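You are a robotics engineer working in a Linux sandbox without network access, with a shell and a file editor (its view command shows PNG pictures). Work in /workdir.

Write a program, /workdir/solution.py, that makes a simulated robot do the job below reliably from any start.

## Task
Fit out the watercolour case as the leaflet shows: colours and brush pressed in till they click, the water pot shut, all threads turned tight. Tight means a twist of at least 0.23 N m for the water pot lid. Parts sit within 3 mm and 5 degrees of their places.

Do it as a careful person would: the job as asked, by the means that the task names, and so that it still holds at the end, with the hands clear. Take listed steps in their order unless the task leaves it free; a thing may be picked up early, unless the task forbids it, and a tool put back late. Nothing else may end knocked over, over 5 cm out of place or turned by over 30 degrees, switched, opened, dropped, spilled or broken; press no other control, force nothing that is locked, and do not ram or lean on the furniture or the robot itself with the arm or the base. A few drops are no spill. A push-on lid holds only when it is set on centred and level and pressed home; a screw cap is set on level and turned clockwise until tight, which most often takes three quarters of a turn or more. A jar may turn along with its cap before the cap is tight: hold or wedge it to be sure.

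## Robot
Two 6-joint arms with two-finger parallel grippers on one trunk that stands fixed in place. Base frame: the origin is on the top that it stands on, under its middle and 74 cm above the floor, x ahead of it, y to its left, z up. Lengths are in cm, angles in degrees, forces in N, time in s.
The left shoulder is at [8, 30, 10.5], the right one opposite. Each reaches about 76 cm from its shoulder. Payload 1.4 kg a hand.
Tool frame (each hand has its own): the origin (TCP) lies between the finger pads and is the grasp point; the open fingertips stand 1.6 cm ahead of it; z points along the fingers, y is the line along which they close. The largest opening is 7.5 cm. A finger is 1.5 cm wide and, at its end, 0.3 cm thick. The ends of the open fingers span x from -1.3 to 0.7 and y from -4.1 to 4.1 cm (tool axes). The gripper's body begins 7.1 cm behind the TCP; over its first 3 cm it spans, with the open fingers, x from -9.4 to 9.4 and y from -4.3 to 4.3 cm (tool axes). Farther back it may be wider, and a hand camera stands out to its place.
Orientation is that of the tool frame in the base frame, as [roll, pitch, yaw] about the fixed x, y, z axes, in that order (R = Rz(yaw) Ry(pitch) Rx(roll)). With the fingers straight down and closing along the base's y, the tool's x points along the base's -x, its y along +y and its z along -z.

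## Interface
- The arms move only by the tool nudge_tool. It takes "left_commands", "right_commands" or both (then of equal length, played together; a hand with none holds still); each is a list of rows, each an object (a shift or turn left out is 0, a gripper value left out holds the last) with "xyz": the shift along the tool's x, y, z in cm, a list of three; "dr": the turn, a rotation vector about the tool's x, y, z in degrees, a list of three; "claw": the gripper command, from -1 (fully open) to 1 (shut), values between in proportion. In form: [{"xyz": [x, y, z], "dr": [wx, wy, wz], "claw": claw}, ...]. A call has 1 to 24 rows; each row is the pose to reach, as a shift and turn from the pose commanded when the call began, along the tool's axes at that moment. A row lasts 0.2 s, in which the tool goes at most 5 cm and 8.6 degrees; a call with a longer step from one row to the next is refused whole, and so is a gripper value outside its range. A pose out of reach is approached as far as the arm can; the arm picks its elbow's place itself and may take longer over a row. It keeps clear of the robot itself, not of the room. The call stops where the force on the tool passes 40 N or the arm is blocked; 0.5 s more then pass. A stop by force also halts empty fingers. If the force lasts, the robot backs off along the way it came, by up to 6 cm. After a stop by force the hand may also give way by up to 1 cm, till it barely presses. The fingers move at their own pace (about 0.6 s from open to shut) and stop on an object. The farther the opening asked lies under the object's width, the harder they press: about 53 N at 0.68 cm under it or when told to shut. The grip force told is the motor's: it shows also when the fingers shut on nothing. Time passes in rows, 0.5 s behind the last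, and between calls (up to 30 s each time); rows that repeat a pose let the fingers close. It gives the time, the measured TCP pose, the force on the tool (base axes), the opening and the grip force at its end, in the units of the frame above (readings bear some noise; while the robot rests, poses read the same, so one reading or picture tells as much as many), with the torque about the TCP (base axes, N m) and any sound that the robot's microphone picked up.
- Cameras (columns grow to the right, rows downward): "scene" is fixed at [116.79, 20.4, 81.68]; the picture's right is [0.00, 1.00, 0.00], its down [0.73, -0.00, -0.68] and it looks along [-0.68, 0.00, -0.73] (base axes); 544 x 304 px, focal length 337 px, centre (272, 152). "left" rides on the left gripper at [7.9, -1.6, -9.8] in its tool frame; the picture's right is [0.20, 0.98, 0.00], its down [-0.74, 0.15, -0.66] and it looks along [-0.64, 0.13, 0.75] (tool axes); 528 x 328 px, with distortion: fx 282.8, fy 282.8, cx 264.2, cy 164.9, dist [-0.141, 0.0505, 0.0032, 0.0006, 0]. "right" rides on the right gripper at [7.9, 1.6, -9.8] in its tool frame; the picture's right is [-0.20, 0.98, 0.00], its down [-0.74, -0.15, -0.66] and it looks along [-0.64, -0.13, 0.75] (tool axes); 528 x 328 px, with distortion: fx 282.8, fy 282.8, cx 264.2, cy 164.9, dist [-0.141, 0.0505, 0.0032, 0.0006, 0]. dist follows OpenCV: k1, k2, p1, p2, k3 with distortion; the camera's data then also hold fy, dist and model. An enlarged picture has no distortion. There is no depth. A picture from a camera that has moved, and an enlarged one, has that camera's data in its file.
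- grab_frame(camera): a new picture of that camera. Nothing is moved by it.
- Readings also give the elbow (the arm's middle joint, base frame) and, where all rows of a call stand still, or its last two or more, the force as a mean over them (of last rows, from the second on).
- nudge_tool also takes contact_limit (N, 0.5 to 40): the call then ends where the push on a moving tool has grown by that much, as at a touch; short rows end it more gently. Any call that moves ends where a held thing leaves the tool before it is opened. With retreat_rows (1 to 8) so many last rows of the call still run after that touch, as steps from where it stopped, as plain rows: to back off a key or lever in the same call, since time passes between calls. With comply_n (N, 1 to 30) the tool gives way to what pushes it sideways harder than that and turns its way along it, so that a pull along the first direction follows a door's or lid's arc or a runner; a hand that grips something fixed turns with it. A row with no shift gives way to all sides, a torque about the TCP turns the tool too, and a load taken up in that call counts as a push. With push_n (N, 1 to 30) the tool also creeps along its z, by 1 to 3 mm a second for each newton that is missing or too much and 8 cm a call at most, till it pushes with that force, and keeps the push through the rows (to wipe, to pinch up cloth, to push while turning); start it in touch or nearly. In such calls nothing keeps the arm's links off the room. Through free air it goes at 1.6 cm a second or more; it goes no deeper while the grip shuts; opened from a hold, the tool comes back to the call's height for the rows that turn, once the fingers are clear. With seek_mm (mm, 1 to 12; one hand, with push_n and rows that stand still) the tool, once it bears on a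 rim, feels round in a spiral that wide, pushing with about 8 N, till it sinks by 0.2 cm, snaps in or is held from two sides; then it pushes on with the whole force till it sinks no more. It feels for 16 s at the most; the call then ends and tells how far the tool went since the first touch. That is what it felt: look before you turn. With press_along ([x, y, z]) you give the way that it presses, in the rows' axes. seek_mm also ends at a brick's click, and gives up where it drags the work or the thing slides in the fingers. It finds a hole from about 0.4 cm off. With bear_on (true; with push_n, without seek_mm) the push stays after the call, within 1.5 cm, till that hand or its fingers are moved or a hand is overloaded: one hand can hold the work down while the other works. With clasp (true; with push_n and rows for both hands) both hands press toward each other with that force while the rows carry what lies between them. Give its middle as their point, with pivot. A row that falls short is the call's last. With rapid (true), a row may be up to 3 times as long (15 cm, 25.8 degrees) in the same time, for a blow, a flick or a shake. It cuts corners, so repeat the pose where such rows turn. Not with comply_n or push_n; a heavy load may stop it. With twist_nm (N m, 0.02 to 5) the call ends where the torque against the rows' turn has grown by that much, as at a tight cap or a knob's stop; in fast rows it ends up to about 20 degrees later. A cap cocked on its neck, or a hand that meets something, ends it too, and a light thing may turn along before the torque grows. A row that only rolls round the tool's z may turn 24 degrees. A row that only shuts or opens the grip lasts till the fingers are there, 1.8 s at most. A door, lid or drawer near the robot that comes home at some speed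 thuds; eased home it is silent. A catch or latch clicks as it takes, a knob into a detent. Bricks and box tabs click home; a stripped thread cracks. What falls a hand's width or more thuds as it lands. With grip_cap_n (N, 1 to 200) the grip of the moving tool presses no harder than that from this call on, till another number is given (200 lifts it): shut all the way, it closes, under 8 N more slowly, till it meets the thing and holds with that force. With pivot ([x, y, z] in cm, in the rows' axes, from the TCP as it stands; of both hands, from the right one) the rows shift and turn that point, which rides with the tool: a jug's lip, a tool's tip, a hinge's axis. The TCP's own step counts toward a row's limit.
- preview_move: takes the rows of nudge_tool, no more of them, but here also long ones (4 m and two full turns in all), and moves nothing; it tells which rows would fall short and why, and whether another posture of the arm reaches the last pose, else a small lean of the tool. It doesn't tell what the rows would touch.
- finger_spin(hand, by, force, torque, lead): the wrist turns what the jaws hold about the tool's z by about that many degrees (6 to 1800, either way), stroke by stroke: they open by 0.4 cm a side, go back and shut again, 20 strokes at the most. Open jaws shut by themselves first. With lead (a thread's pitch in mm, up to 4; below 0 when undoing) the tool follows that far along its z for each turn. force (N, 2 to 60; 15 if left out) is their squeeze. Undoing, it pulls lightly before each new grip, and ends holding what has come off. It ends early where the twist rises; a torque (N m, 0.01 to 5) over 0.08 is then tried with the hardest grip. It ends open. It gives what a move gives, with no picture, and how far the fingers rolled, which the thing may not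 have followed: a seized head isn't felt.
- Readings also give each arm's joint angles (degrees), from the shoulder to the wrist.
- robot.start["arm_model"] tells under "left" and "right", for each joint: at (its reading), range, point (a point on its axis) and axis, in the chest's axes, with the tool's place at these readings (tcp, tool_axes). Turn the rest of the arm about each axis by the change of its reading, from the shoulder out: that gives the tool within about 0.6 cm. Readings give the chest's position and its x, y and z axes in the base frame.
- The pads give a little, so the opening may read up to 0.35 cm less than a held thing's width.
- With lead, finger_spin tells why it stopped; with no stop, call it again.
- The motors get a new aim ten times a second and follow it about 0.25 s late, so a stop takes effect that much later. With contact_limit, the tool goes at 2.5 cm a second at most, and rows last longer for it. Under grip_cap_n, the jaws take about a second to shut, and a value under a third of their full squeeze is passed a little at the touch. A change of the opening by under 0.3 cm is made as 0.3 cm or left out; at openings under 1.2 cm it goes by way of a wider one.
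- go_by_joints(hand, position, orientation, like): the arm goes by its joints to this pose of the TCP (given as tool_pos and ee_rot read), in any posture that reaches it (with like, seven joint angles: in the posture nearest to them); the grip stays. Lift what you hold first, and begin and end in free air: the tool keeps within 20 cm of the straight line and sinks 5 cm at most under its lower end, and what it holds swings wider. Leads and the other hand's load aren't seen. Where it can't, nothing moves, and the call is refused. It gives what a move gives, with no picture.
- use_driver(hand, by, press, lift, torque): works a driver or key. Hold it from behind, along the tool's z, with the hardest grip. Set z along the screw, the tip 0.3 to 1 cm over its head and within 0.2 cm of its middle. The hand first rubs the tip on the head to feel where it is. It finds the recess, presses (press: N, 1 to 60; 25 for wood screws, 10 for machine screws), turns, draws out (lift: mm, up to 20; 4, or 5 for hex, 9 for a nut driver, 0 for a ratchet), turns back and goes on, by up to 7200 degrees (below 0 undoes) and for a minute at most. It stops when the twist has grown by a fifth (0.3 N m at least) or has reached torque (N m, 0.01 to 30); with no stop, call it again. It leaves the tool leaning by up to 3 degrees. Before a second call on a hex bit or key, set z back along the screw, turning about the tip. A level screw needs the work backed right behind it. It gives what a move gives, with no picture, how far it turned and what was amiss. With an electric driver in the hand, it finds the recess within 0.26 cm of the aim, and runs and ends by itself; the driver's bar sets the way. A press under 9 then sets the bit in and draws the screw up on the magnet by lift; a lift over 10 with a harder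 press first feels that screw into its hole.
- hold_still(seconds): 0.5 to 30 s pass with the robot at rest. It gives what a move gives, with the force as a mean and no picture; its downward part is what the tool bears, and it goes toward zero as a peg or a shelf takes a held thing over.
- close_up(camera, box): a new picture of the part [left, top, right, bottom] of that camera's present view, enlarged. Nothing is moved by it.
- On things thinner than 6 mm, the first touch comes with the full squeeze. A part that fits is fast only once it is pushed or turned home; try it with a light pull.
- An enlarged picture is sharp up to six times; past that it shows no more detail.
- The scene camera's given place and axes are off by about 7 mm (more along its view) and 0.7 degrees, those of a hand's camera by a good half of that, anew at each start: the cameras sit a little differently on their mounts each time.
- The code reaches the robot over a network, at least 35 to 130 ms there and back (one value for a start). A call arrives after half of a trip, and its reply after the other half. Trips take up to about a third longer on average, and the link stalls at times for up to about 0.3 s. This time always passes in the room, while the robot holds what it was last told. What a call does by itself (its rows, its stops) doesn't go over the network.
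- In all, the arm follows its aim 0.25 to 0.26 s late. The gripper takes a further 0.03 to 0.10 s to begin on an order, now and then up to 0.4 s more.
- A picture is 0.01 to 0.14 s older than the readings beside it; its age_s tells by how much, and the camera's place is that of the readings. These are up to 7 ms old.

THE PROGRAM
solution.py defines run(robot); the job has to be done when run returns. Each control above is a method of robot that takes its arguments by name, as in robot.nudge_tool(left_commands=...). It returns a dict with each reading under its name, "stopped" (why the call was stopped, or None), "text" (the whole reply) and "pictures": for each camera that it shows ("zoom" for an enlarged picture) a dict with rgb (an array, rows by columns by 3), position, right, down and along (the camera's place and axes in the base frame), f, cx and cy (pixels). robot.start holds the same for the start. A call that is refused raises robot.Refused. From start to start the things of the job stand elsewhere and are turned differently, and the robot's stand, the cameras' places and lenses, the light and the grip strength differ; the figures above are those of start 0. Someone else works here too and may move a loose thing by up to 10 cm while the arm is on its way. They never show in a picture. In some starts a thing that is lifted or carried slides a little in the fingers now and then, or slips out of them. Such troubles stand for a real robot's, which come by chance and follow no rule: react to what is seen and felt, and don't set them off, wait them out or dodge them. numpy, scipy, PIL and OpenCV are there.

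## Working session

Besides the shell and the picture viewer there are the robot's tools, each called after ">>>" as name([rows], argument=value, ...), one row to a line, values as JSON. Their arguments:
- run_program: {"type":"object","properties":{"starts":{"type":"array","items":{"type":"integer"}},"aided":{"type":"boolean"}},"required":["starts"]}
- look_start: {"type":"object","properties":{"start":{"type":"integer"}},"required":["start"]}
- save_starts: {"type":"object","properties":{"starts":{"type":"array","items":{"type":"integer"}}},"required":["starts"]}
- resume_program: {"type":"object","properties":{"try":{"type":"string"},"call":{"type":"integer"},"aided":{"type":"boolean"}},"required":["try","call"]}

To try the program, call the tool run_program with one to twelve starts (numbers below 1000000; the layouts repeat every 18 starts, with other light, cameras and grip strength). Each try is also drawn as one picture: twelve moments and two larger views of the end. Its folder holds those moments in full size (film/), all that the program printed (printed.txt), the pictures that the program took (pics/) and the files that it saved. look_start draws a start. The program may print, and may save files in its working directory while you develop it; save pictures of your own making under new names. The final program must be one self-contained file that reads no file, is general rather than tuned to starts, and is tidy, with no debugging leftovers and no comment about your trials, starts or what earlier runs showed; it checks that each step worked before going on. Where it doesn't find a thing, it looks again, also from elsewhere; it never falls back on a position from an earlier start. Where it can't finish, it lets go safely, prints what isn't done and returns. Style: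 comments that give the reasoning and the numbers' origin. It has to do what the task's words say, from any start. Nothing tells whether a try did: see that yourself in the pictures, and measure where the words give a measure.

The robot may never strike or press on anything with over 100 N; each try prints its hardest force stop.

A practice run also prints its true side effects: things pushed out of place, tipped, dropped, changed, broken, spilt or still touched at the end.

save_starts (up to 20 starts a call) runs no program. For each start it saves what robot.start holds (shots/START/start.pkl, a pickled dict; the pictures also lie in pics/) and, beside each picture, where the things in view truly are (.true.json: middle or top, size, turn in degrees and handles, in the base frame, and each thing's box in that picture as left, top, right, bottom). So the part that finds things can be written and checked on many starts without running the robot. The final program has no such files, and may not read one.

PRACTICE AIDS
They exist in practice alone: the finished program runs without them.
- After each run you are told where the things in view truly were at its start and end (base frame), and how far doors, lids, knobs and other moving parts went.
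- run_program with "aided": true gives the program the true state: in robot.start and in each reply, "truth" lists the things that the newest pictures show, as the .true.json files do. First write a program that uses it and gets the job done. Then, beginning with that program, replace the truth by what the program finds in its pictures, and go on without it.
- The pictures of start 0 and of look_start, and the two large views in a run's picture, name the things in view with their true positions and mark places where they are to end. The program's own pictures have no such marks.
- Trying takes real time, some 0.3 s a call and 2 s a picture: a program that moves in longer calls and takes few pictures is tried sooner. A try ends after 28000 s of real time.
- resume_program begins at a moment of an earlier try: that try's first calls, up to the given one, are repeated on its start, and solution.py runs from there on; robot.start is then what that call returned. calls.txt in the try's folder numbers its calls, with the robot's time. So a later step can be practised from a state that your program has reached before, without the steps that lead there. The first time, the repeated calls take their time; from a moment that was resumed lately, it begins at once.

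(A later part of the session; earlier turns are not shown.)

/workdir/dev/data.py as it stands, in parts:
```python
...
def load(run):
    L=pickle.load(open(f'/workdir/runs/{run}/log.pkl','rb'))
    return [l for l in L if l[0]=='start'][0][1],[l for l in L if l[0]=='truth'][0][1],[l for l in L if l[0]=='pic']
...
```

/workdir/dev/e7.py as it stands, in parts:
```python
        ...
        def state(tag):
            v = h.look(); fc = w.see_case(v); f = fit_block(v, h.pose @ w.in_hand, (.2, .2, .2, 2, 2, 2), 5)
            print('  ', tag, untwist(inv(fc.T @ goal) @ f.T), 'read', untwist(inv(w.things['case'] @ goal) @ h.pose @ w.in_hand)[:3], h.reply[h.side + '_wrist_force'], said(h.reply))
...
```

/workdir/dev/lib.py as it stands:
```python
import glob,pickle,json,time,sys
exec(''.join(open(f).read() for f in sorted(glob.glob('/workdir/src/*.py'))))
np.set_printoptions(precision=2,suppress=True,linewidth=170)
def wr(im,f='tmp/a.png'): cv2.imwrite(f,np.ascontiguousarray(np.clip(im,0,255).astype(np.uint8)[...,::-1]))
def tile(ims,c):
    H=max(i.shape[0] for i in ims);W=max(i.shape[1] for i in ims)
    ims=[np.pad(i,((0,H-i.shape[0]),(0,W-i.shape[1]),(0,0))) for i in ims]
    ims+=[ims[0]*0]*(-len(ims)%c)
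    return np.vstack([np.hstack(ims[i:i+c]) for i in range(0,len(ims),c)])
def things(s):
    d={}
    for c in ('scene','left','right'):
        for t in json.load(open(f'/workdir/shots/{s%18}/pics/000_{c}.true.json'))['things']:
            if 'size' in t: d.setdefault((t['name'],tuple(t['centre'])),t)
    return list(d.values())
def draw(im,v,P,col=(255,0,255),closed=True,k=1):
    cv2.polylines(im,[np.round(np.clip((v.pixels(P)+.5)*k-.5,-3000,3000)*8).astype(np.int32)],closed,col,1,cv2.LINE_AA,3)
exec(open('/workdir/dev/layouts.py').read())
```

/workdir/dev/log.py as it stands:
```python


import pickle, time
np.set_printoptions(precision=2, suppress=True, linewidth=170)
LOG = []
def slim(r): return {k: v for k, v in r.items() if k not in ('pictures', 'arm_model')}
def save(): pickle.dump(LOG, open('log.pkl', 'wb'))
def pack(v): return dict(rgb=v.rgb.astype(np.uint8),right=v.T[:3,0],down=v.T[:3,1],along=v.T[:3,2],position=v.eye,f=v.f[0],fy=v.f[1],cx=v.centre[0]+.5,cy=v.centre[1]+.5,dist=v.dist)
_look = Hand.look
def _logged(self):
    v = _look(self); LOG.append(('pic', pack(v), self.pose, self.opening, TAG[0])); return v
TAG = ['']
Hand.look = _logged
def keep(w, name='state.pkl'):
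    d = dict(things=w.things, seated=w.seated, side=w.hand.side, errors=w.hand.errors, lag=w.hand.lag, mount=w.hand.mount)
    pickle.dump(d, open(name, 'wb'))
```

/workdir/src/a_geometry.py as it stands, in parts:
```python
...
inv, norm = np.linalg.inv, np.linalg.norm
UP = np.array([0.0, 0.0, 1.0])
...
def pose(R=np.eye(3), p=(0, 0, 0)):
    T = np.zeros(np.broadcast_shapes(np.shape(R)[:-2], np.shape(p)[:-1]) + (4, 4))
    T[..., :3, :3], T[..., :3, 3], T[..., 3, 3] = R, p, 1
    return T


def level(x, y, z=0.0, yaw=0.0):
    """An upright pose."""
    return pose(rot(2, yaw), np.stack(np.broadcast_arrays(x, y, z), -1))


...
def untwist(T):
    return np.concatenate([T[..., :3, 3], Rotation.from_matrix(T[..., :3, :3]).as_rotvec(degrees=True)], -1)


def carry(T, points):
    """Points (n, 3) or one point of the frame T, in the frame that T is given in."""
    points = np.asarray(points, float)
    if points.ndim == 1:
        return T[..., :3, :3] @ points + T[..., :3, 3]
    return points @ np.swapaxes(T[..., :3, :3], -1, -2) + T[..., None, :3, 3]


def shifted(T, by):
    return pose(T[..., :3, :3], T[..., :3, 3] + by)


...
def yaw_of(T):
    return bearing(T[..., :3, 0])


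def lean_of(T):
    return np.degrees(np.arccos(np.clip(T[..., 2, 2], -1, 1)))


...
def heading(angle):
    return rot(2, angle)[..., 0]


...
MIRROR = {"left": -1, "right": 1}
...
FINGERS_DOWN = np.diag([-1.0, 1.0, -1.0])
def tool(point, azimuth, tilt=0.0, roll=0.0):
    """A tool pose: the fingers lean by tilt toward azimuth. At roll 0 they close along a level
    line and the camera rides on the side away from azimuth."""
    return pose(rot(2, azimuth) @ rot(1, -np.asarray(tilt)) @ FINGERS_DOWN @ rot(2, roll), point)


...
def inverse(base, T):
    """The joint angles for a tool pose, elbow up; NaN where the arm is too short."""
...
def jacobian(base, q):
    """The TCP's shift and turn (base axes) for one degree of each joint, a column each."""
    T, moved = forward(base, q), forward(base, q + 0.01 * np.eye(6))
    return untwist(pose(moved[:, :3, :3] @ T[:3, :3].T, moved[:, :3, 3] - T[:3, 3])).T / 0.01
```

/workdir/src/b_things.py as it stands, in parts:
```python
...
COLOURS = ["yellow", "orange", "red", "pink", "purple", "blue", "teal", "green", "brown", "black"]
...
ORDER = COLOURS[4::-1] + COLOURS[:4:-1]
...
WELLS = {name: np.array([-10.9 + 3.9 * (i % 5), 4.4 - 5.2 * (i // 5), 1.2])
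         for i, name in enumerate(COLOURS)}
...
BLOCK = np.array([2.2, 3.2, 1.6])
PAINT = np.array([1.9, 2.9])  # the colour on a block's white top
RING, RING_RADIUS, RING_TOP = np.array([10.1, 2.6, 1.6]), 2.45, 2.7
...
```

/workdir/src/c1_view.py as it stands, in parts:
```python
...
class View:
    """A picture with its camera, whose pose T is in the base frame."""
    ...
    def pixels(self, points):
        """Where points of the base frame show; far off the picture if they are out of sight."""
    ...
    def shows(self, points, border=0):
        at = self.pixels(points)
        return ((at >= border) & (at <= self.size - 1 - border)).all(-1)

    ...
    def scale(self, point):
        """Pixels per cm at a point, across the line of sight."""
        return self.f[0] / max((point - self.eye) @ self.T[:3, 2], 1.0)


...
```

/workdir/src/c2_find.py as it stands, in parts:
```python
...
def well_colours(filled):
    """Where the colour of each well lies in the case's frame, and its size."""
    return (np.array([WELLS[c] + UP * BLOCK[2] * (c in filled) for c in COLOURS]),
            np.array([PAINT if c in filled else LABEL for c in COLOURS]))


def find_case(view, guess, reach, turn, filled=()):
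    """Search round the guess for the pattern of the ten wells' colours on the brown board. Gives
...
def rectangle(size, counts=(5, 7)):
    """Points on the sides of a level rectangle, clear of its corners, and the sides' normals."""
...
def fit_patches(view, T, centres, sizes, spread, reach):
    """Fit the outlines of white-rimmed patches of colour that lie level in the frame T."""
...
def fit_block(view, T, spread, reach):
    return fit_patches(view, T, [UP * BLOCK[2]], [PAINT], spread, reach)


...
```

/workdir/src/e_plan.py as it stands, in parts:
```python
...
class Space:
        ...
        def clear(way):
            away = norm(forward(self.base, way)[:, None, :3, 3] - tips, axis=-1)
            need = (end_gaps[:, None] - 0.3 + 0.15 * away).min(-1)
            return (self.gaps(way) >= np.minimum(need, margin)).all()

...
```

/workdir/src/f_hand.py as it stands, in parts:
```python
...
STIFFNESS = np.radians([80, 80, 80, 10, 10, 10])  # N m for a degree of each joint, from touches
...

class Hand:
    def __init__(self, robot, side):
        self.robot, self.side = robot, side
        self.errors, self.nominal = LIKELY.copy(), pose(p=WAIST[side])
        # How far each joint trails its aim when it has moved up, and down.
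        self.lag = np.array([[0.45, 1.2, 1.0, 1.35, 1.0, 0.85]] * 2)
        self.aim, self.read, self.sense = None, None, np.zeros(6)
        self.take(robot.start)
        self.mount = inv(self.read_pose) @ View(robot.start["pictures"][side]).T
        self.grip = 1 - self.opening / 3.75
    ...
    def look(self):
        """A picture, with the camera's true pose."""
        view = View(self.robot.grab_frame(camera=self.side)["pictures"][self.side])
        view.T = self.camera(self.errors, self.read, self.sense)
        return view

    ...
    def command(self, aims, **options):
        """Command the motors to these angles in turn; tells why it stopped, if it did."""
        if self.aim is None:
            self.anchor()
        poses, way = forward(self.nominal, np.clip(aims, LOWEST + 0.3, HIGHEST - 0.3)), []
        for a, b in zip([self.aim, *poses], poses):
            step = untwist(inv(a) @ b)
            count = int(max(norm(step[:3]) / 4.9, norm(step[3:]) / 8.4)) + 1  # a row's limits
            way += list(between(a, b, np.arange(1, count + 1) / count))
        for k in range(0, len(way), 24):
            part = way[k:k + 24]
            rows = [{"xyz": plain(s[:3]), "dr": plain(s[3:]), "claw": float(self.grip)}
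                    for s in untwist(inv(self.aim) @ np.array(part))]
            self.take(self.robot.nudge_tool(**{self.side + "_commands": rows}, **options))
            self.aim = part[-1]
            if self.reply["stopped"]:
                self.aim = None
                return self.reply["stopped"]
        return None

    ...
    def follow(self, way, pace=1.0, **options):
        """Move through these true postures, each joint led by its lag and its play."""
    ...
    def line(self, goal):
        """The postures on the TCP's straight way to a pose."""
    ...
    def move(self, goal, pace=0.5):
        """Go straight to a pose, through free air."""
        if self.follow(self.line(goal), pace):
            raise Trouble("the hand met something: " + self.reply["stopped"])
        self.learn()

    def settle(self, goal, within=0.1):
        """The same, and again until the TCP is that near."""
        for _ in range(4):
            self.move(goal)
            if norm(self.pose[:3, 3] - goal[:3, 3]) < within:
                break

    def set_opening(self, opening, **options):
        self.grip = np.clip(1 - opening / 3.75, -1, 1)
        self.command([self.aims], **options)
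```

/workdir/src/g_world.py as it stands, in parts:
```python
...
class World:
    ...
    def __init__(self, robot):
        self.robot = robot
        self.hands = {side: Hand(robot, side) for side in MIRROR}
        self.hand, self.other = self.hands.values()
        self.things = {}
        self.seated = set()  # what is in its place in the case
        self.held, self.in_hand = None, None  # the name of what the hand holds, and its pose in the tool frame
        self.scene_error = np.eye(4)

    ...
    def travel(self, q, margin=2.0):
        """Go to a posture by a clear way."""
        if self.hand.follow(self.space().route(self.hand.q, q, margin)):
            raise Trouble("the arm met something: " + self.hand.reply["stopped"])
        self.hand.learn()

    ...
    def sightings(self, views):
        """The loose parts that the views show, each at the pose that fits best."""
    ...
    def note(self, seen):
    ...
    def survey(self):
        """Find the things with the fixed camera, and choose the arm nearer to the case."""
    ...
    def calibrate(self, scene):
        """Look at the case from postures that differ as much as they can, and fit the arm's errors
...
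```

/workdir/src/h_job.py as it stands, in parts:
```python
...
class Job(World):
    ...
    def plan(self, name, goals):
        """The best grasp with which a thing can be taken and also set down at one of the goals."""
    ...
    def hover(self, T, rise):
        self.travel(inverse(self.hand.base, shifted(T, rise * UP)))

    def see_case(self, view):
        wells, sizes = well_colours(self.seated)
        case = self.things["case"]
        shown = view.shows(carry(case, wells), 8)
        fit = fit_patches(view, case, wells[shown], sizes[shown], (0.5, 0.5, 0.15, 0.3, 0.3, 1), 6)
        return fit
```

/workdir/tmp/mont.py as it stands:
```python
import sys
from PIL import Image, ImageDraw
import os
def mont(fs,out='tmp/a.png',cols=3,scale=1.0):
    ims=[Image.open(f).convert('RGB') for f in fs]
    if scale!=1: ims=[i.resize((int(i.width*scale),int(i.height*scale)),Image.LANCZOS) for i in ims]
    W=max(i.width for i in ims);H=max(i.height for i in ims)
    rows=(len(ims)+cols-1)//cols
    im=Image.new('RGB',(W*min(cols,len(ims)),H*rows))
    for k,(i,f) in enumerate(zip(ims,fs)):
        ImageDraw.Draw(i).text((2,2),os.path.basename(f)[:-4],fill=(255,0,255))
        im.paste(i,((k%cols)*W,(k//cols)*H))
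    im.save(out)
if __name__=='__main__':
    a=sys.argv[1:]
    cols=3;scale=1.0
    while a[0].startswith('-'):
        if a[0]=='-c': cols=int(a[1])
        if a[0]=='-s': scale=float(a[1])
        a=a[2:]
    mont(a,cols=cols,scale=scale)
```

View /workdir/runs/015_start1/film.png

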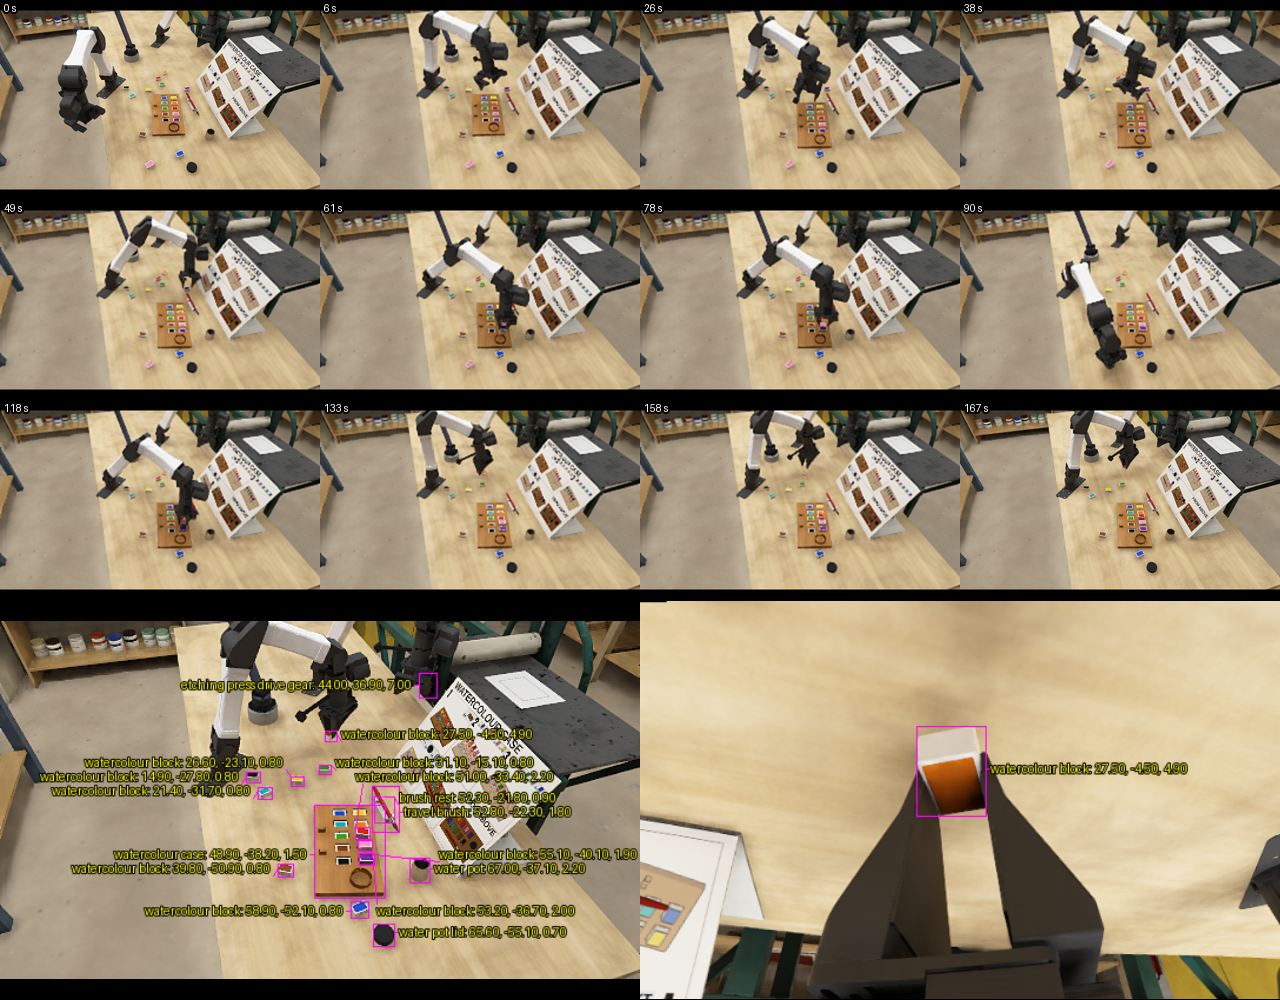

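```bash
cd /workdir; cat >> dev/log.py <<'E'
def revive(robot, path=None):
    r = robot.hold_still(seconds=0.5)
    robot.start = {**r, 'pictures': {s: robot.grab_frame(camera=s)['pictures'][s] for s in MIRROR}}
    w = Job(robot)
    if path:
        d = pickle.load(open(path, 'rb')); w.things, w.seated = d['things'], d['seated']
        w.hand, w.other = sorted(w.hands.values(), key=lambda h: h.side != d['side'])
        w.hand.errors, w.hand.lag, w.hand.mount = d['errors'], d['lag'], d['mount']
        for k in ('held', 'in_hand', 'scene_error'):
            if k in d: setattr(w, k, d[k])
    for h in w.hands.values():
        if r[h.side + '_finger_force'] > 5: h.grip = 1
    return w
def odd(r): return [l for l in r['text'].split('\n') if not any(l.startswith(p) for p in ('left_', 'right_', 'chest', 't:', 'stops so', 'right joints allow', 'left joints allow'))]
def push(h, force, rows=3):
    J = jacobian(h.base, h.q); torque = J[:3].T @ force * 57.3 / 100
    d = torque / STIFFNESS
    d = d + np.clip(d / 0.3, -1, 1) * h.lag.mean(0)
    return h.command(h.read + np.r_[np.linspace(0, 1, rows + 1)[1:], 1][:, None] * d)
def truth(robot, h, near):
    t = robot.grab_frame(camera=h.side)['truth']
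    return [(x['name'][-5:], x['centre'], x.get('yaw'), x.get('tilt'), x.get('foot_top_z')) for x in t if 'centre' in x and (norm(np.array(x['centre'][:2]) - near[:2]) < 2.5 or 'case' in x['name'])]
E
sed -i "s/d = dict(things=w.things,/d = dict(held=w.held, in_hand=w.in_hand, scene_error=w.scene_error, things=w.things,/" dev/log.py
cat > dev/e8.py <<'E'

def run(robot):
    w = revive(robot); h = w.hands['right']; p = h.pose[:3, 3]
    print(truth(robot, h, p))
    for F in (3, 6, 9, 12, 15, 18, 22, 26):
        push(h, -F * UP, 1); print(F, h.read_pose[:3, 3], h.reply['right_wrist_force'], odd(h.reply), truth(robot, h, p))
    for F in (0, 3, 6, 9):
        push(h, F * UP, 1); print('pull', F, h.read_pose[:3, 3], h.reply['right_wrist_force'], odd(h.reply), truth(robot, h, p))
        if h.pose[2, 3] > p[2] + 1: break
E
./mk dev/log.py dev/e8.py
```

```text
(no output)
```

>>> resume_program(try="runs/015_start1", call=60, aided=true)

```text
start 1: the program ran to its end; ended at 81 s after 27 calls; force stops 0; side effects: pancase purple is still touched; picture: runs/016_start1/film.png
truly, at the start (base frame, cm): watercolour case middle [43.5, -33.6, 1.5], turned -60.0 degrees; water pot middle [67.0, -37.1, 2.2], turned -19.0 degrees; watercolour block middle [26.6, -23.1, 0.8], turned -65.0 degrees; watercolour block middle [27.3, -4.5, 0.8], turned -16.0 degrees; watercolour block middle [26.6, -11.5, 0.8], turned -40.0 degrees; watercolour block middle [50.1, -62.4, 0.8], turned -26.0 degrees; watercolour block middle [45.3, -11.9, 0.8], turned -53.0 degrees; watercolour block middle [58.9, -52.1, 0.8], turned -37.0 degrees; watercolour block middle [21.4, -31.7, 0.8], turned -26.0 degrees; watercolour block middle [31.1, -15.1, 0.8], turned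 -52.0 degrees; watercolour block middle [39.8, -50.9, 0.8], turned -73.0 degrees; watercolour block middle [14.9, -27.8, 0.8], turned -68.0 degrees; water pot lid middle [65.6, -55.1, 0.7], turned 152.0 degrees; travel brush middle [52.8, -22.3, 1.8], turned -46.0 degrees; etching press drive gear middle [44.0, 36.9, 7.0], turned to 0.0 degrees (shut 0.0, open 360.0); etching press roller middle [59.1, 52.0, 16.3], turned to 0.0 degrees (shut 0.0, open 360.0)
truly, at the end (base frame, cm): watercolour case middle [48.9, -38.2, 1.5], turned -61.0 degrees; water pot middle [67.0, -37.1, 2.2], turned -19.0 degrees; watercolour block middle [26.6, -23.1, 0.8], turned -65.0 degrees; watercolour block middle [26.6, -11.5, 0.8], turned -40.0 degrees; watercolour block middle [50.1, -62.4, 0.8], turned -26.0 degrees; watercolour block middle [56.2, -40.6, 3.8], turned -60.0 degrees; watercolour block middle [58.9, -52.1, 0.8], turned -37.0 degrees; watercolour block middle [21.4, -31.7, 0.8], turned -26.0 degrees; watercolour block middle [31.1, -15.1, 0.8], turned -52.0 degrees; watercolour block middle [39.8, -50.9, 0.8], turned -73.0 degrees; watercolour block middle [14.9, -27.8, 0.8], turned -68.0 degrees; water pot lid middle [65.6, -55.1, 0.7], turned 152.0 degrees; travel brush middle [52.8, -22.3, 1.8], turned -46.0 degrees; etching press drive gear middle [44.0, 36.9, 7.0], turned to 0.0 degrees (shut 0.0, open 360.0); watercolour leaflet middle [68.1, -11.8, 13.3], turned -48.0 degrees; etching press roller middle [59.1, 52.0, 16.3], turned to 0.0 degrees (shut 0.0, open 360.0)
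truly, parts that move: etching press drive gear turns from 0 (shut) to 360 (open) degrees: 0 at the start, 0 to 0 on the way, 0 at the end; etching press roller turns from 0 (shut) to 360 (open) degrees: 0 at the start, 0 to 0 on the way, 0 at the end
[(' case', [48.9, -38.1, 1.5], -61.0, 0, [0.0, 3.0]), ('block', [55.1, -40.1, 2.2], -60.0, 1, [1.3, 3.0])]
3 [ 54.86 -39.68   3.14] [4.1, 0.7, 6.1] [] [(' case', [48.9, -38.1, 1.5], -61.0, 0, [0.0, 3.0]), ('block', [55.0, -40.1, 2.0], -60.0, 1, [1.2, 2.8])]
6 [ 54.85 -39.56   3.08] [0.2, 0.0, 7.0] [] [(' case', [48.9, -38.1, 1.5], -61.0, 0, [0.0, 3.0]), ('block', [55.0, -40.1, 2.0], -60.0, 1, [1.2, 2.8])]
9 [ 54.82 -39.51   3.03] [3.2, -0.5, 12.9] [] [(' case', [48.9, -38.1, 1.5], -61.0, 0, [0.0, 3.0]), ('block', [55.0, -40.1, 2.0], -60.0, 1, [1.2, 2.8])]
12 [ 54.79 -39.53   2.97] [2.6, -0.7, 16.7] [] [(' case', [48.9, -38.1, 1.5], -61.0, 0, [0.0, 3.0]), ('block', [55.0, -40.1, 2.0], -60.0, 1, [1.2, 2.8])]
15 [ 54.73 -39.54   2.84] [0.2, 0.5, 16.7] [] [(' case', [48.9, -38.1, 1.5], -61.0, 0, [0.0, 3.0]), ('block', [55.0, -40.1, 1.9], -60.0, 0, [1.1, 2.7])]
18 [ 54.62 -39.6    2.72] [0.5, 0.4, 20.5] [] [(' case', [48.9, -38.1, 1.5], -61.0, 0, [0.0, 3.0]), ('block', [55.0, -40.1, 1.9], -60.0, 0, [1.1, 2.7])]
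22 [ 54.46 -39.61   2.58] [0.9, -0.2, 24.7] [] [(' case', [48.9, -38.1, 1.5], -61.0, 0, [0.0, 3.0]), ('block', [55.0, -40.1, 1.9], -60.0, 0, [1.1, 2.7])]
26 [ 54.3  -39.59   2.08] [1.9, 0.3, 27.8] [] [(' case', [48.9, -38.1, 1.5], -61.0, 0, [0.0, 3.0]), ('block', [55.0, -40.1, 1.9], -60.0, 0, [1.1, 2.7])]
pull 0 [ 54.94 -39.73   3.1 ] [-2.6, 0.9, 1.5] [] [(' case', [48.9, -38.1, 1.5], -61.0, 0, [0.0, 3.0]), ('block', [55.0, -40.1, 1.9], -60.0, 0, [1.1, 2.8])]
pull 3 [ 55.13 -39.7    3.49] [-2.5, 0.7, -3.6] [] [(' case', [48.9, -38.2, 1.5], -61.0, 0, [0.0, 3.0]), ('block', [55.1, -40.1, 2.2], -60.0, 1, [1.4, 3.0])]
pull 6 [ 56.17 -40.08   5.09] [-0.5, -0.4, -2.6] [] [(' case', [48.9, -38.2, 1.5], -61.0, 0, [0.0, 3.0]), ('block', [56.2, -40.6, 3.8], -60.0, 4, [2.9, 4.8])]
```

```bash
cd /workdir; cat > dev/e8.py <<'E'

def run(robot):
    w = revive(robot); h = w.hand = w.hands['right']; w.other = w.hands['left']
    h.errors = pickle.load(open('/workdir/runs/012_start1/state.pkl', 'rb'))['errors']
    w.things = {'case': level(48.9, -38.2, 0, -60), 'leaflet': level(68.1, -11.8, 0, -48) @ level(0, -9.65), 'pot': level(67, -37.1)}
    h.move(shifted(h.pose, -4 * UP)); h.set_opening(7.5); h.move(shifted(h.pose, 5 * UP))
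    for az, tilt in ((30, 20), (-60, 25)):
        T = tool(carry(w.things['case'], [0.8, 4.4, 5.2]) + heading(az) * 1, az, tilt)
        w.travel(inverse(h.base, T), 1); v = h.look()
        f = fit_patches(v, w.things['case'], *well_colours(('purple', 'pink', 'red')), (1, 1, .5, 2, 2, 2), 12); print(f.share)
        for c in ('purple', 'pink', 'red', 'orange', 'green', 'brown'):
            p = v.pixels(carry(f.T, WELLS[c] + UP * .5)); s = 3.2 * v.scale(carry(f.T, WELLS[c]))
            box = [int(a) for a in (max(p[0] - s, 0), max(p[1] - .62 * s, 0), min(p[0] + s, 527), min(p[1] + .62 * s, 327))]
            if box[2] - box[0] > 30 and box[3] - box[1] > 30: robot.close_up(camera='right', box=box)
E
./mk dev/log.py dev/e8.py
```

```text
(no output)
```

>>> resume_program(try="runs/015_start1", call=154)

```text
start 1: the program ran to its end; ended at 182 s after 21 calls; force stops 0; side effects: none; picture: runs/017_start1/film.png
truly, at the start (base frame, cm): watercolour case middle [43.5, -33.6, 1.5], turned -60.0 degrees; water pot middle [67.0, -37.1, 2.2], turned -19.0 degrees; watercolour block middle [26.6, -23.1, 0.8], turned -65.0 degrees; watercolour block middle [27.3, -4.5, 0.8], turned -16.0 degrees; watercolour block middle [26.6, -11.5, 0.8], turned -40.0 degrees; watercolour block middle [50.1, -62.4, 0.8], turned -26.0 degrees; watercolour block middle [45.3, -11.9, 0.8], turned -53.0 degrees; watercolour block middle [58.9, -52.1, 0.8], turned -37.0 degrees; watercolour block middle [21.4, -31.7, 0.8], turned -26.0 degrees; watercolour block middle [31.1, -15.1, 0.8], turned -52.0 degrees; watercolour block middle [39.8, -50.9, 0.8], turned -73.0 degrees; watercolour block middle [14.9, -27.8, 0.8], turned -68.0 degrees; water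 pot lid middle [65.6, -55.1, 0.7], turned 152.0 degrees; travel brush middle [52.8, -22.3, 1.8], turned -46.0 degrees; etching press drive gear middle [44.0, 36.9, 7.0], turned to 0.0 degrees (shut 0.0, open 360.0); etching press roller middle [59.1, 52.0, 16.3], turned to 0.0 degrees (shut 0.0, open 360.0)
truly, at the end (base frame, cm): watercolour case middle [48.9, -38.2, 1.5], turned -60.0 degrees; water pot middle [67.0, -37.1, 2.2], turned -19.0 degrees; watercolour block middle [26.6, -23.1, 0.8], turned -65.0 degrees; watercolour block middle [27.2, -4.8, 0.8], turned -15.0 degrees; watercolour block middle [51.2, -33.3, 2.0], turned -59.0 degrees; watercolour block middle [53.2, -36.7, 2.0], turned -62.0 degrees; watercolour block middle [55.0, -40.1, 1.9], turned -59.0 degrees; watercolour block middle [58.9, -52.1, 0.8], turned -37.0 degrees; watercolour block middle [21.4, -31.7, 0.8], turned -26.0 degrees; watercolour block middle [31.1, -15.1, 0.8], turned -52.0 degrees; watercolour block middle [39.8, -50.9, 0.8], turned -73.0 degrees; watercolour block middle [14.9, -27.8, 0.8], turned -68.0 degrees; water pot lid middle [65.6, -55.1, 0.7], turned 152.0 degrees; travel brush middle [52.8, -22.3, 1.8], turned -46.0 degrees; etching press drive gear middle [44.0, 36.9, 7.0], turned to 0.0 degrees (shut 0.0, open 360.0); brush rest middle [52.3, -21.8, 0.9], turned -46.0 degrees
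truly, parts that move: etching press drive gear turns from 0 (shut) to 360 (open) degrees: 0 at the start, 0 to 0 on the way, 0 at the end; etching press roller turns from 0 (shut) to 360 (open) degrees: 0 at the start, 0 to 0 on the way, 0 at the end; etching press bearings slides from 0 (shut) to 4 (open) mm: 0 at the start, 0 to 0 on the way, 0 at the end
0.0
0.041666666666666664
```

```bash
cd /workdir; ls runs/017_start1/pics | grep png | tr '\n' ' '; python3 tmp/mont.py -c 3 $(ls runs/017_start1/pics/*zoom*.png | head -12)
```

```text
183_left.png 184_right.png 191_right.png 192_zoom.png 193_zoom.png 194_zoom.png 195_zoom.png 196_zoom.png 198_right.png 199_zoom.png 200_zoom.png 201_zoom.png 202_zoom.png 203_zoom.png 
```

View /workdir/tmp/a.png

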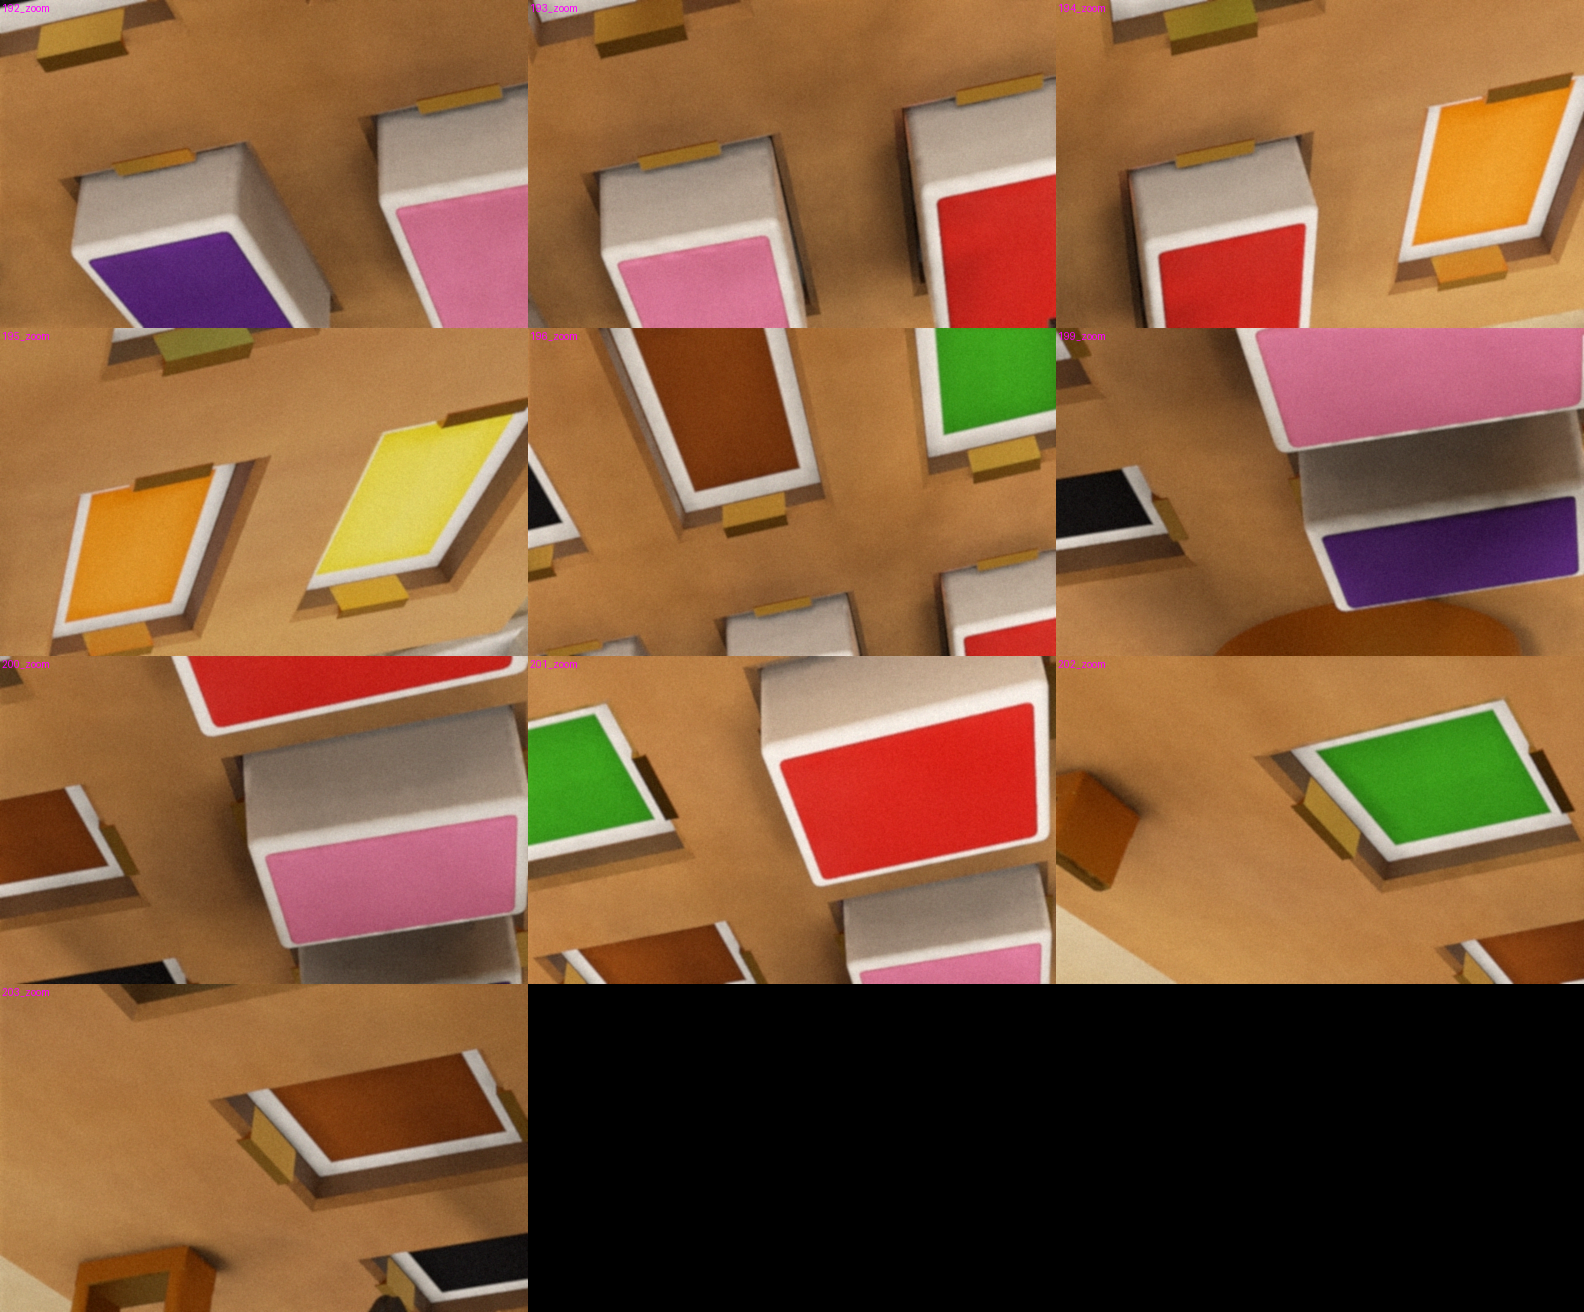

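```bash
cd /workdir; cat >> dev/lib.py <<'E'
def vload(f):
    d=json.load(open(f[:-4]+'.json'));d['rgb']=cv2.imread(f)[...,::-1];return View(d)
E
cat > tmp/t20.py <<'E'
from dev.lib import *
P='runs/017_start1/pics/'
v=vload(P+'191_right.png')
T,sc=find_case(v,level(48.9,-38.2,0,-60),8,15,('purple','pink','red'));print(sc)
w,s=well_colours(('purple','pink','red'));k=[0,1,5,6,7,8,9];k=[i for i in k if v.shows(carry(T,w[i]),25)]
f=fit_patches(v,T,w[k],s[k],(1.5,1.5,1.5,5,5,5),12);f=fit_patches(v,f.T,w[k],s[k],(.5,.5,.5,3,3,3),4);print(k,f.share,f.error)
for n in ('191_right','192_zoom','193_zoom','194_zoom','195_zoom','196_zoom'):
    z=vload(P+n+'.png')
    for c in COLOURS:
        i=COLOURS.index(c)
        if z.shows(carry(f.T,rectangle(s[i])[0]+w[i]),3).mean()>.7:
            g=fit_patches(z,f.T,w[i:i+1],s[i:i+1],(.3,.3,.3,.2,.2,2),4 if 'right' in n else 14)
            print(n,c,round(g.share,2),carry(inv(f.T)@g.T,w[i])-w[i])
E
./py tmp/t20.py; cat runs/017_start1/pics/192_zoom.json
```

```text
4.9642234
[0, 1] 0.6041666666666666 0.14373175368164556
191_right yellow 0.46 [-0.   -0.01 -0.  ]
191_right orange 0.79 [-0.07  0.18 -0.16]
191_right red 0.96 [-0.02  0.31 -0.12]
191_right pink 0.79 [0.09 0.22 0.  ]
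191_right purple 1.0 [ 0.15  0.29 -0.2 ]
191_right black 1.0 [ 0.24  0.22 -0.27]
194_zoom orange 0.79 [-0.08  0.21 -0.19]
195_zoom yellow 0.75 [-0.18  0.21 -0.2 ]
195_zoom orange 0.79 [-0.08  0.21 -0.19]
196_zoom brown 0.75 [ 0.1   0.14 -0.13]
{"position": [42.83, -40.86, 12.75], "right": [-0.3378, 0.9388, 0.0679], "down": [0.5213, 0.1265, 0.844], "along": [0.7837, 0.3204, -0.5322], "f": 1200.0, "cx": 527.2, "cy": 476.7, "age_s": 0.022}
```

```bash
cd /workdir; cat > dev/e8.py <<'E'

def run(robot):
    w = revive(robot); h = w.hands['right']; p = h.pose[:3, 3]
    push(h, -3 * UP, 1); h.follow([h.q]); home = h.pose
    def z(): return [t[-1] for t in truth(robot, h, p)]
    def pull(cap):
        h.set_opening(3.8); h.set_opening(0, grip_cap_n=cap); h.set_opening(0); g = h.reply['right_finger_force']
        h.follow(h.line(shifted(home, .7 * UP)), .1); r = z(); o = odd(h.reply)
        print('   pull with grip', g, r, o)
        out = r[-1][0] > 1.35
        if not out: h.set_opening(3.8)
        h.follow(h.line(shifted(home, .2 * UP)), .1); h.set_opening(0, grip_cap_n=200); h.set_opening(0)
        return out
    for F in (3, 9, 13, 17, 24):
        push(h, -F * UP, 2); print(F, h.reply['right_wrist_force'], odd(h.reply), z()); robot.hold_still(seconds=.5)
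        push(h, 0 * UP, 1); h.follow(h.line(home), .2)
        for cap in (1.5, 3, 6, 12):
            if pull(cap): break
        h.follow(h.line(home), .1)
E
./mk dev/log.py dev/e8.py
```

```text
(no output)
```

>>> resume_program(try="runs/015_start1", call=60, aided=true)

```text
start 1: the program ran to its end; ended at 186 s after 132 calls; force stops 0; side effects: pancase purple is still touched; picture: runs/018_start1/film.png
truly, at the start (base frame, cm): watercolour case middle [43.5, -33.6, 1.5], turned -60.0 degrees; water pot middle [67.0, -37.1, 2.2], turned -19.0 degrees; watercolour block middle [26.6, -23.1, 0.8], turned -65.0 degrees; watercolour block middle [27.3, -4.5, 0.8], turned -16.0 degrees; watercolour block middle [26.6, -11.5, 0.8], turned -40.0 degrees; watercolour block middle [50.1, -62.4, 0.8], turned -26.0 degrees; watercolour block middle [45.3, -11.9, 0.8], turned -53.0 degrees; watercolour block middle [58.9, -52.1, 0.8], turned -37.0 degrees; watercolour block middle [21.4, -31.7, 0.8], turned -26.0 degrees; watercolour block middle [31.1, -15.1, 0.8], turned -52.0 degrees; watercolour block middle [39.8, -50.9, 0.8], turned -73.0 degrees; watercolour block middle [14.9, -27.8, 0.8], turned -68.0 degrees; water pot lid middle [65.6, -55.1, 0.7], turned 152.0 degrees; travel brush middle [52.8, -22.3, 1.8], turned -46.0 degrees; etching press drive gear middle [44.0, 36.9, 7.0], turned to 0.0 degrees (shut 0.0, open 360.0); etching press roller middle [59.1, 52.0, 16.3], turned to 0.0 degrees (shut 0.0, open 360.0)
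truly, at the end (base frame, cm): watercolour case middle [48.3, -37.5, 1.5], turned -60.0 degrees; water pot middle [67.0, -37.1, 2.2], turned -19.0 degrees; watercolour block middle [26.6, -23.1, 0.8], turned -65.0 degrees; watercolour block middle [26.6, -11.5, 0.8], turned -40.0 degrees; watercolour block middle [50.1, -62.4, 0.8], turned -26.0 degrees; watercolour block middle [54.5, -39.4, 1.9], turned -59.0 degrees; watercolour block middle [58.9, -52.1, 0.8], turned -37.0 degrees; watercolour block middle [21.4, -31.7, 0.8], turned -26.0 degrees; watercolour block middle [31.1, -15.1, 0.8], turned -52.0 degrees; watercolour block middle [39.8, -50.9, 0.8], turned -73.0 degrees; watercolour block middle [14.9, -27.8, 0.8], turned -68.0 degrees; water pot lid middle [65.6, -55.1, 0.7], turned 152.0 degrees; travel brush middle [52.8, -22.3, 1.8], turned -46.0 degrees; etching press drive gear middle [44.0, 36.9, 7.0], turned to 0.0 degrees (shut 0.0, open 360.0); brush rest middle [52.3, -21.8, 0.9], turned -46.0 degrees; watercolour leaflet middle [68.1, -11.8, 13.3], turned -48.0 degrees
truly, parts that move: etching press drive gear turns from 0 (shut) to 360 (open) degrees: 0 at the start, 0 to 0 on the way, 0 at the end; etching press roller turns from 0 (shut) to 360 (open) degrees: 0 at the start, 0 to 0 on the way, 0 at the end
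3 [-1.5, -0.3, 3.6] [] [[0.0, 3.0], [1.2, 2.9]]
   pull with grip 4.8 [[0.0, 3.0], [1.8, 3.4]] []
9 [1.4, -0.4, 11.0] [] [[0.0, 3.0], [1.2, 2.8]]
   pull with grip 4.5 [[0.0, 3.0], [1.9, 3.5]] []
13 [-3.6, 0.7, 14.5] [] [[0.0, 3.0], [1.2, 2.8]]
   pull with grip 3.9 [[0.0, 3.0], [1.7, 3.3]] []
17 [1.3, -0.8, 19.2] ['heard: snap'] [[0.0, 3.0], [1.1, 2.7]]
   pull with grip 1.0 [[0.0, 3.0], [1.1, 2.7]] []
   pull with grip 4.8 [[0.0, 3.0], [1.1, 2.7]] []
   pull with grip 4.0 [[0.0, 3.0], [1.1, 2.7]] []
   pull with grip 12.2 [[0.0, 3.0], [1.1, 2.7]] []
24 [-3.2, 0.5, 24.0] [] [[0.0, 3.0], [1.1, 2.7]]
   pull with grip 4.9 [[0.0, 3.0], [1.1, 2.7]] []
   pull with grip 6.6 [[0.0, 3.0], [1.1, 2.7]] []
   pull with grip 4.9 [[0.0, 3.0], [1.1, 2.7]] []
   pull with grip 10.3 [[0.0, 3.0], [1.1, 2.7]] []
```

```bash
cd /workdir; python3 - <<'E'
p='/workdir/src/f_hand.py';s=open(p).read()
s=s.replace('''class Hand:
''','''class Listener:
    """The robot's controls; it collects the sounds, which any reply may bring."""

    def __init__(self, robot):
        self.robot, self.start, self.heard = robot, robot.start, []

    def __getattr__(self, control):
        def call(**arguments):
            reply = getattr(self.robot, control)(**arguments)
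            self.heard += [line for line in reply["text"].splitlines() if line.startswith("heard")]
            return reply
        return call


class Hand:
''')
s=s.replace('''    def set_opening(''','''    def bear(self, forces, twists=0.0):
        """With the tool on something, exert these forces (N, base axes) and twists about the upright
        (N m) in turn. A joint is a spring, so it is aimed as far past its place as its share of them
        asks, and by its friction."""
        forces = np.atleast_2d(forces)
        J = jacobian(self.base, self.q)
        torques = np.degrees(forces @ J[:3]) / 100 + np.outer(twists + np.zeros(len(forces)), J[5])
        beyond = torques / STIFFNESS
        return self.command(self.read + beyond + np.clip(beyond / 0.3, -1, 1) * self.lag.mean(0))

    def relax(self):
        """Stop pressing."""
        self.command(self.read + (self.lag[:1] - self.lag[1:]) / 2)

    def set_opening(''')
open(p,'w').write(s)
p='/workdir/src/g_world.py';s=open(p).read()
s=s.replace('''        self.robot = robot
        self.hands = {side: Hand(robot, side) for side in MIRROR}''','''        self.robot = Listener(robot)
        self.hands = {side: Hand(self.robot, side) for side in MIRROR}''')
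open(p,'w').write(s)
p='/workdir/src/c2_find.py';s=open(p).read()
s=s.replace("WELLS[c] + UP * BLOCK[2] * (c in filled)","WELLS[c] + UP * (BLOCK[2] - SNAP) * (c in filled)")
open(p,'w').write(s)
p='/workdir/src/b_things.py';s=open(p).read()
s=s.replace("PAINT = np","SNAP = 0.1  # how far a block sinks below the well's floor as it clicks\nPAINT = np")
open(p,'w').write(s)
E
sed -i "s/LOG.append(('pic', pack(v), self.pose, self.opening, TAG\[0\]))/LOG.append(('pic', pack(v), self.pose, self.opening, TAG[0], dict(W[0].things) if W else None, W and W[0].in_hand, W and set(W[0].seated)))/; s/^TAG = \[''\]/TAG = ['']; W = []/" dev/log.py
cat > dev/e7.py <<'E'

def run(robot):
    w = Job(robot); W.append(w)
    try: job(w)
    finally: keep(w); save()
def job(w):
    w.calibrate(w.survey()); h = w.hand; heard = w.robot.heard
    for name in ORDER:
        if name not in w.things: print(name, 'unseen'); continue
        goals = w.things['case'] @ level(*WELLS[name], np.array([0, 180]))
        p = w.plan(name, goals)
        if p is None: print(name, 'no plan'); continue
        G, width, goal = p; goal = inv(w.things['case']) @ goal; TAG[0] = name + ' pick'
        h.grip = 1 - (width + 1.6) / 3.75
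        w.hover(w.things[name] @ G, 4)
        v = h.look(); w.note(w.sightings([v])); f = fit_block(v, w.things[name], (1, 1, .1, .3, .3, 8), 8)
        w.things[name] = level(*f.T[:2, 3], 0, yaw_of(f.T))
        h.settle(shifted(w.things[name] @ G, 1.5 * UP), 0.2); h.settle(w.things[name] @ G, 0.25)
        h.set_opening(0); w.in_hand = inv(h.pose) @ w.things.pop(name); w.held = name
        w.in_hand[1, 3] = 0
        print('==', name, width, 'tilt', lean_of(G @ pose(FINGERS_DOWN)).round(), 'grip', h.opening, untwist(G @ w.in_hand)[:3])
        h.move(shifted(h.pose, 4 * UP)); TAG[0] = name + ' held'; h.look()
        w.hover(w.things['case'] @ goal @ inv(w.in_hand), 3.5)
        for rise in (0.8, None):
            v = h.look(); fc = w.see_case(v)
            print('  case %.2f' % fc.share, untwist(inv(w.things['case']) @ fc.T)[[0, 1, 2, 5]], untwist(inv(fc.T @ goal) @ h.pose @ w.in_hand)[[0, 1, 2, 5]], end='')
            w.things['case'] = fc.T
            if rise: h.settle(shifted(fc.T @ goal @ inv(w.in_hand), rise * UP), 0.08)
        def state(tag): print(' |', tag, untwist(inv(w.things['case'] @ goal) @ h.pose @ w.in_hand)[:3], round(h.reply[h.side + '_wrist_force'][2]), h.reply['stopped'] or '', heard or '', end='')
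        print(); heard.clear()
        h.follow(h.line(w.things['case'] @ goal @ inv(w.in_hand)), 0.2); state('down')
        a = yaw_of(w.things['case']) + np.array([0, 180, 90, 270])
        h.bear(np.r_[np.repeat(1.5 * heading(a), 2, 0), np.zeros((1, 3))] - 3 * UP); state('dither')
        for F in (12, 16, 20, 25, 30):
            h.bear([-F * UP] * 2); state(F)
            if heard: break
        h.relax(); h.set_opening(width + 0.7); w.held = None
        h.move(shifted(h.pose, 3 * UP))
        w.things[name] = w.things['case'] @ goal; TAG[0] = name + ' left'
        v = h.look(); fc = w.see_case(v); f = fit_block(v, w.things[name], (.2, .2, .3, 3, 3, 2), 6)
        print('\n  left %.2f' % f.share, untwist(inv(fc.T @ goal) @ f.T), heard); w.seated.add(name); w.things['case'] = level(*fc.T[:2, 3], 0, yaw_of(fc.T))
E
./mk dev/log.py dev/e7.py
```

```text
(no output)
```

>>> run_program(starts=[4])

```text
start 4: the program crashed; ended at 2 s after 10 calls; force stops 0; side effects: none; picture: runs/019_start4/film.png
truly, at the start (base frame, cm): watercolour case middle [41.1, -40.9, 1.5], turned -48.0 degrees; water pot middle [62.4, -45.9, 2.2], turned -58.0 degrees; watercolour block middle [25.2, -27.8, 0.8], turned -57.0 degrees; watercolour block middle [19.5, -13.4, 0.8], turned -46.0 degrees; watercolour block middle [22.0, -17.1, 0.8], turned -20.0 degrees; watercolour block middle [46.0, -62.8, 0.8], turned -50.0 degrees; watercolour block middle [35.2, -18.6, 0.8], turned -35.0 degrees; watercolour block middle [63.8, -66.5, 0.8], turned -70.0 degrees; watercolour block middle [14.9, -35.7, 0.8], turned -18.0 degrees; watercolour block middle [31.0, -25.0, 0.8], turned -40.0 degrees; watercolour block middle [42.2, -60.3, 0.8], turned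 -46.0 degrees; watercolour block middle [15.8, -24.7, 0.8], turned -99.0 degrees; water pot lid middle [65.6, -55.9, 0.7], turned 170.0 degrees; travel brush middle [44.6, -27.9, 1.8], turned -40.0 degrees; etching press drive gear middle [44.0, 29.8, 7.0], turned to 0.0 degrees (shut 0.0, open 360.0); etching press roller middle [59.1, 45.0, 16.3], turned to 0.0 degrees (shut 0.0, open 360.0)
truly, at the end (base frame, cm): watercolour case middle [41.1, -40.9, 1.5], turned -48.0 degrees; water pot middle [62.4, -45.9, 2.2], turned -58.0 degrees; watercolour block middle [25.2, -27.8, 0.8], turned -57.0 degrees; watercolour block middle [19.5, -13.4, 0.8], turned -46.0 degrees; watercolour block middle [22.0, -17.1, 0.8], turned -20.0 degrees; watercolour block middle [46.0, -62.8, 0.8], turned -50.0 degrees; watercolour block middle [35.2, -18.6, 0.8], turned -35.0 degrees; watercolour block middle [63.8, -66.5, 0.8], turned -70.0 degrees; watercolour block middle [14.9, -35.7, 0.8], turned -18.0 degrees; watercolour block middle [31.0, -25.0, 0.8], turned -40.0 degrees; watercolour block middle [42.2, -60.3, 0.8], turned -46.0 degrees; watercolour block middle [15.8, -24.7, 0.8], turned -99.0 degrees; water pot lid middle [65.6, -55.9, 0.7], turned 170.0 degrees; travel brush middle [44.6, -27.9, 1.8], turned -40.0 degrees; etching press drive gear middle [44.0, 29.8, 7.0], turned to 0.0 degrees (shut 0.0, open 360.0); etching press roller middle [59.1, 45.0, 16.3], turned to 0.0 degrees (shut 0.0, open 360.0)
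truly, parts that move: etching press drive gear turns from 0 (shut) to 360 (open) degrees: 0 at the start, 0 to 0 on the way, 0 at the end; etching press roller turns from 0 (shut) to 360 (open) degrees: 0 at the start, 0 to 0 on the way, 0 at the end
Traceback (most recent call last):
  File "solution.py", line 1285, in run
    try: job(w)
         ~~~^^^
  File "solution.py", line 1288, in job
    w.calibrate(w.survey()); h = w.hand; heard = w.robot.heard
    ~~~~~~~~~~~^^^^^^^^^^^^
  File "solution.py", line 1156, in calibrate
    self.travel(pool.pop(norm(np.array(pool) - hand.q, axis=1).argmin() if sights else 0), 3.0)
    ~~~~~~~~~~~^^^^^^^^^^^^^^^^^^^^^^^^^^^^^^^^^^^^^^^^^^^^^^^^^^^^^^^^^^^^^^^^^^^^^^^^^^^^^^^^
  File "solution.py", line 1052, in travel
    if self.hand.follow(self.space().route(self.hand.q, q, margin)):
       ~~~~~~~~~~~~~~~~^^^^^^^^^^^^^^^^^^^^^^^^^^^^^^^^^^^^^^^^^^^^
  File "solution.py", line 971, in follow
    stopped = self.command(np.array(aims + aims[-1:]), **options)
  File "solution.py", line 942, in command
    self.take(self.robot.nudge_tool(**{self.side + "_commands": rows}, **options))
              ~~~~~~~~~~~~~~~~~~~~~^^^^^^^^^^^^^^^^^^^^^^^^^^^^^^^^^^^^^^^^^^^^^^
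  File "solution.py", line 844, in call
    reply = getattr(self.robot, control)(**arguments)
Refused: -1.0053333333333332 is not a number from -1 to 1
```

```bash
cd /workdir; sed -i 's/"claw": float(self.grip)}/"claw": float(np.clip(self.grip, -1, 1))}/; s/self.grip = np.clip(1 - opening \/ 3.75, -1, 1)/self.grip = 1 - opening \/ 3.75/' src/f_hand.py; ./mk dev/log.py dev/e7.py
```

```text
(no output)
```

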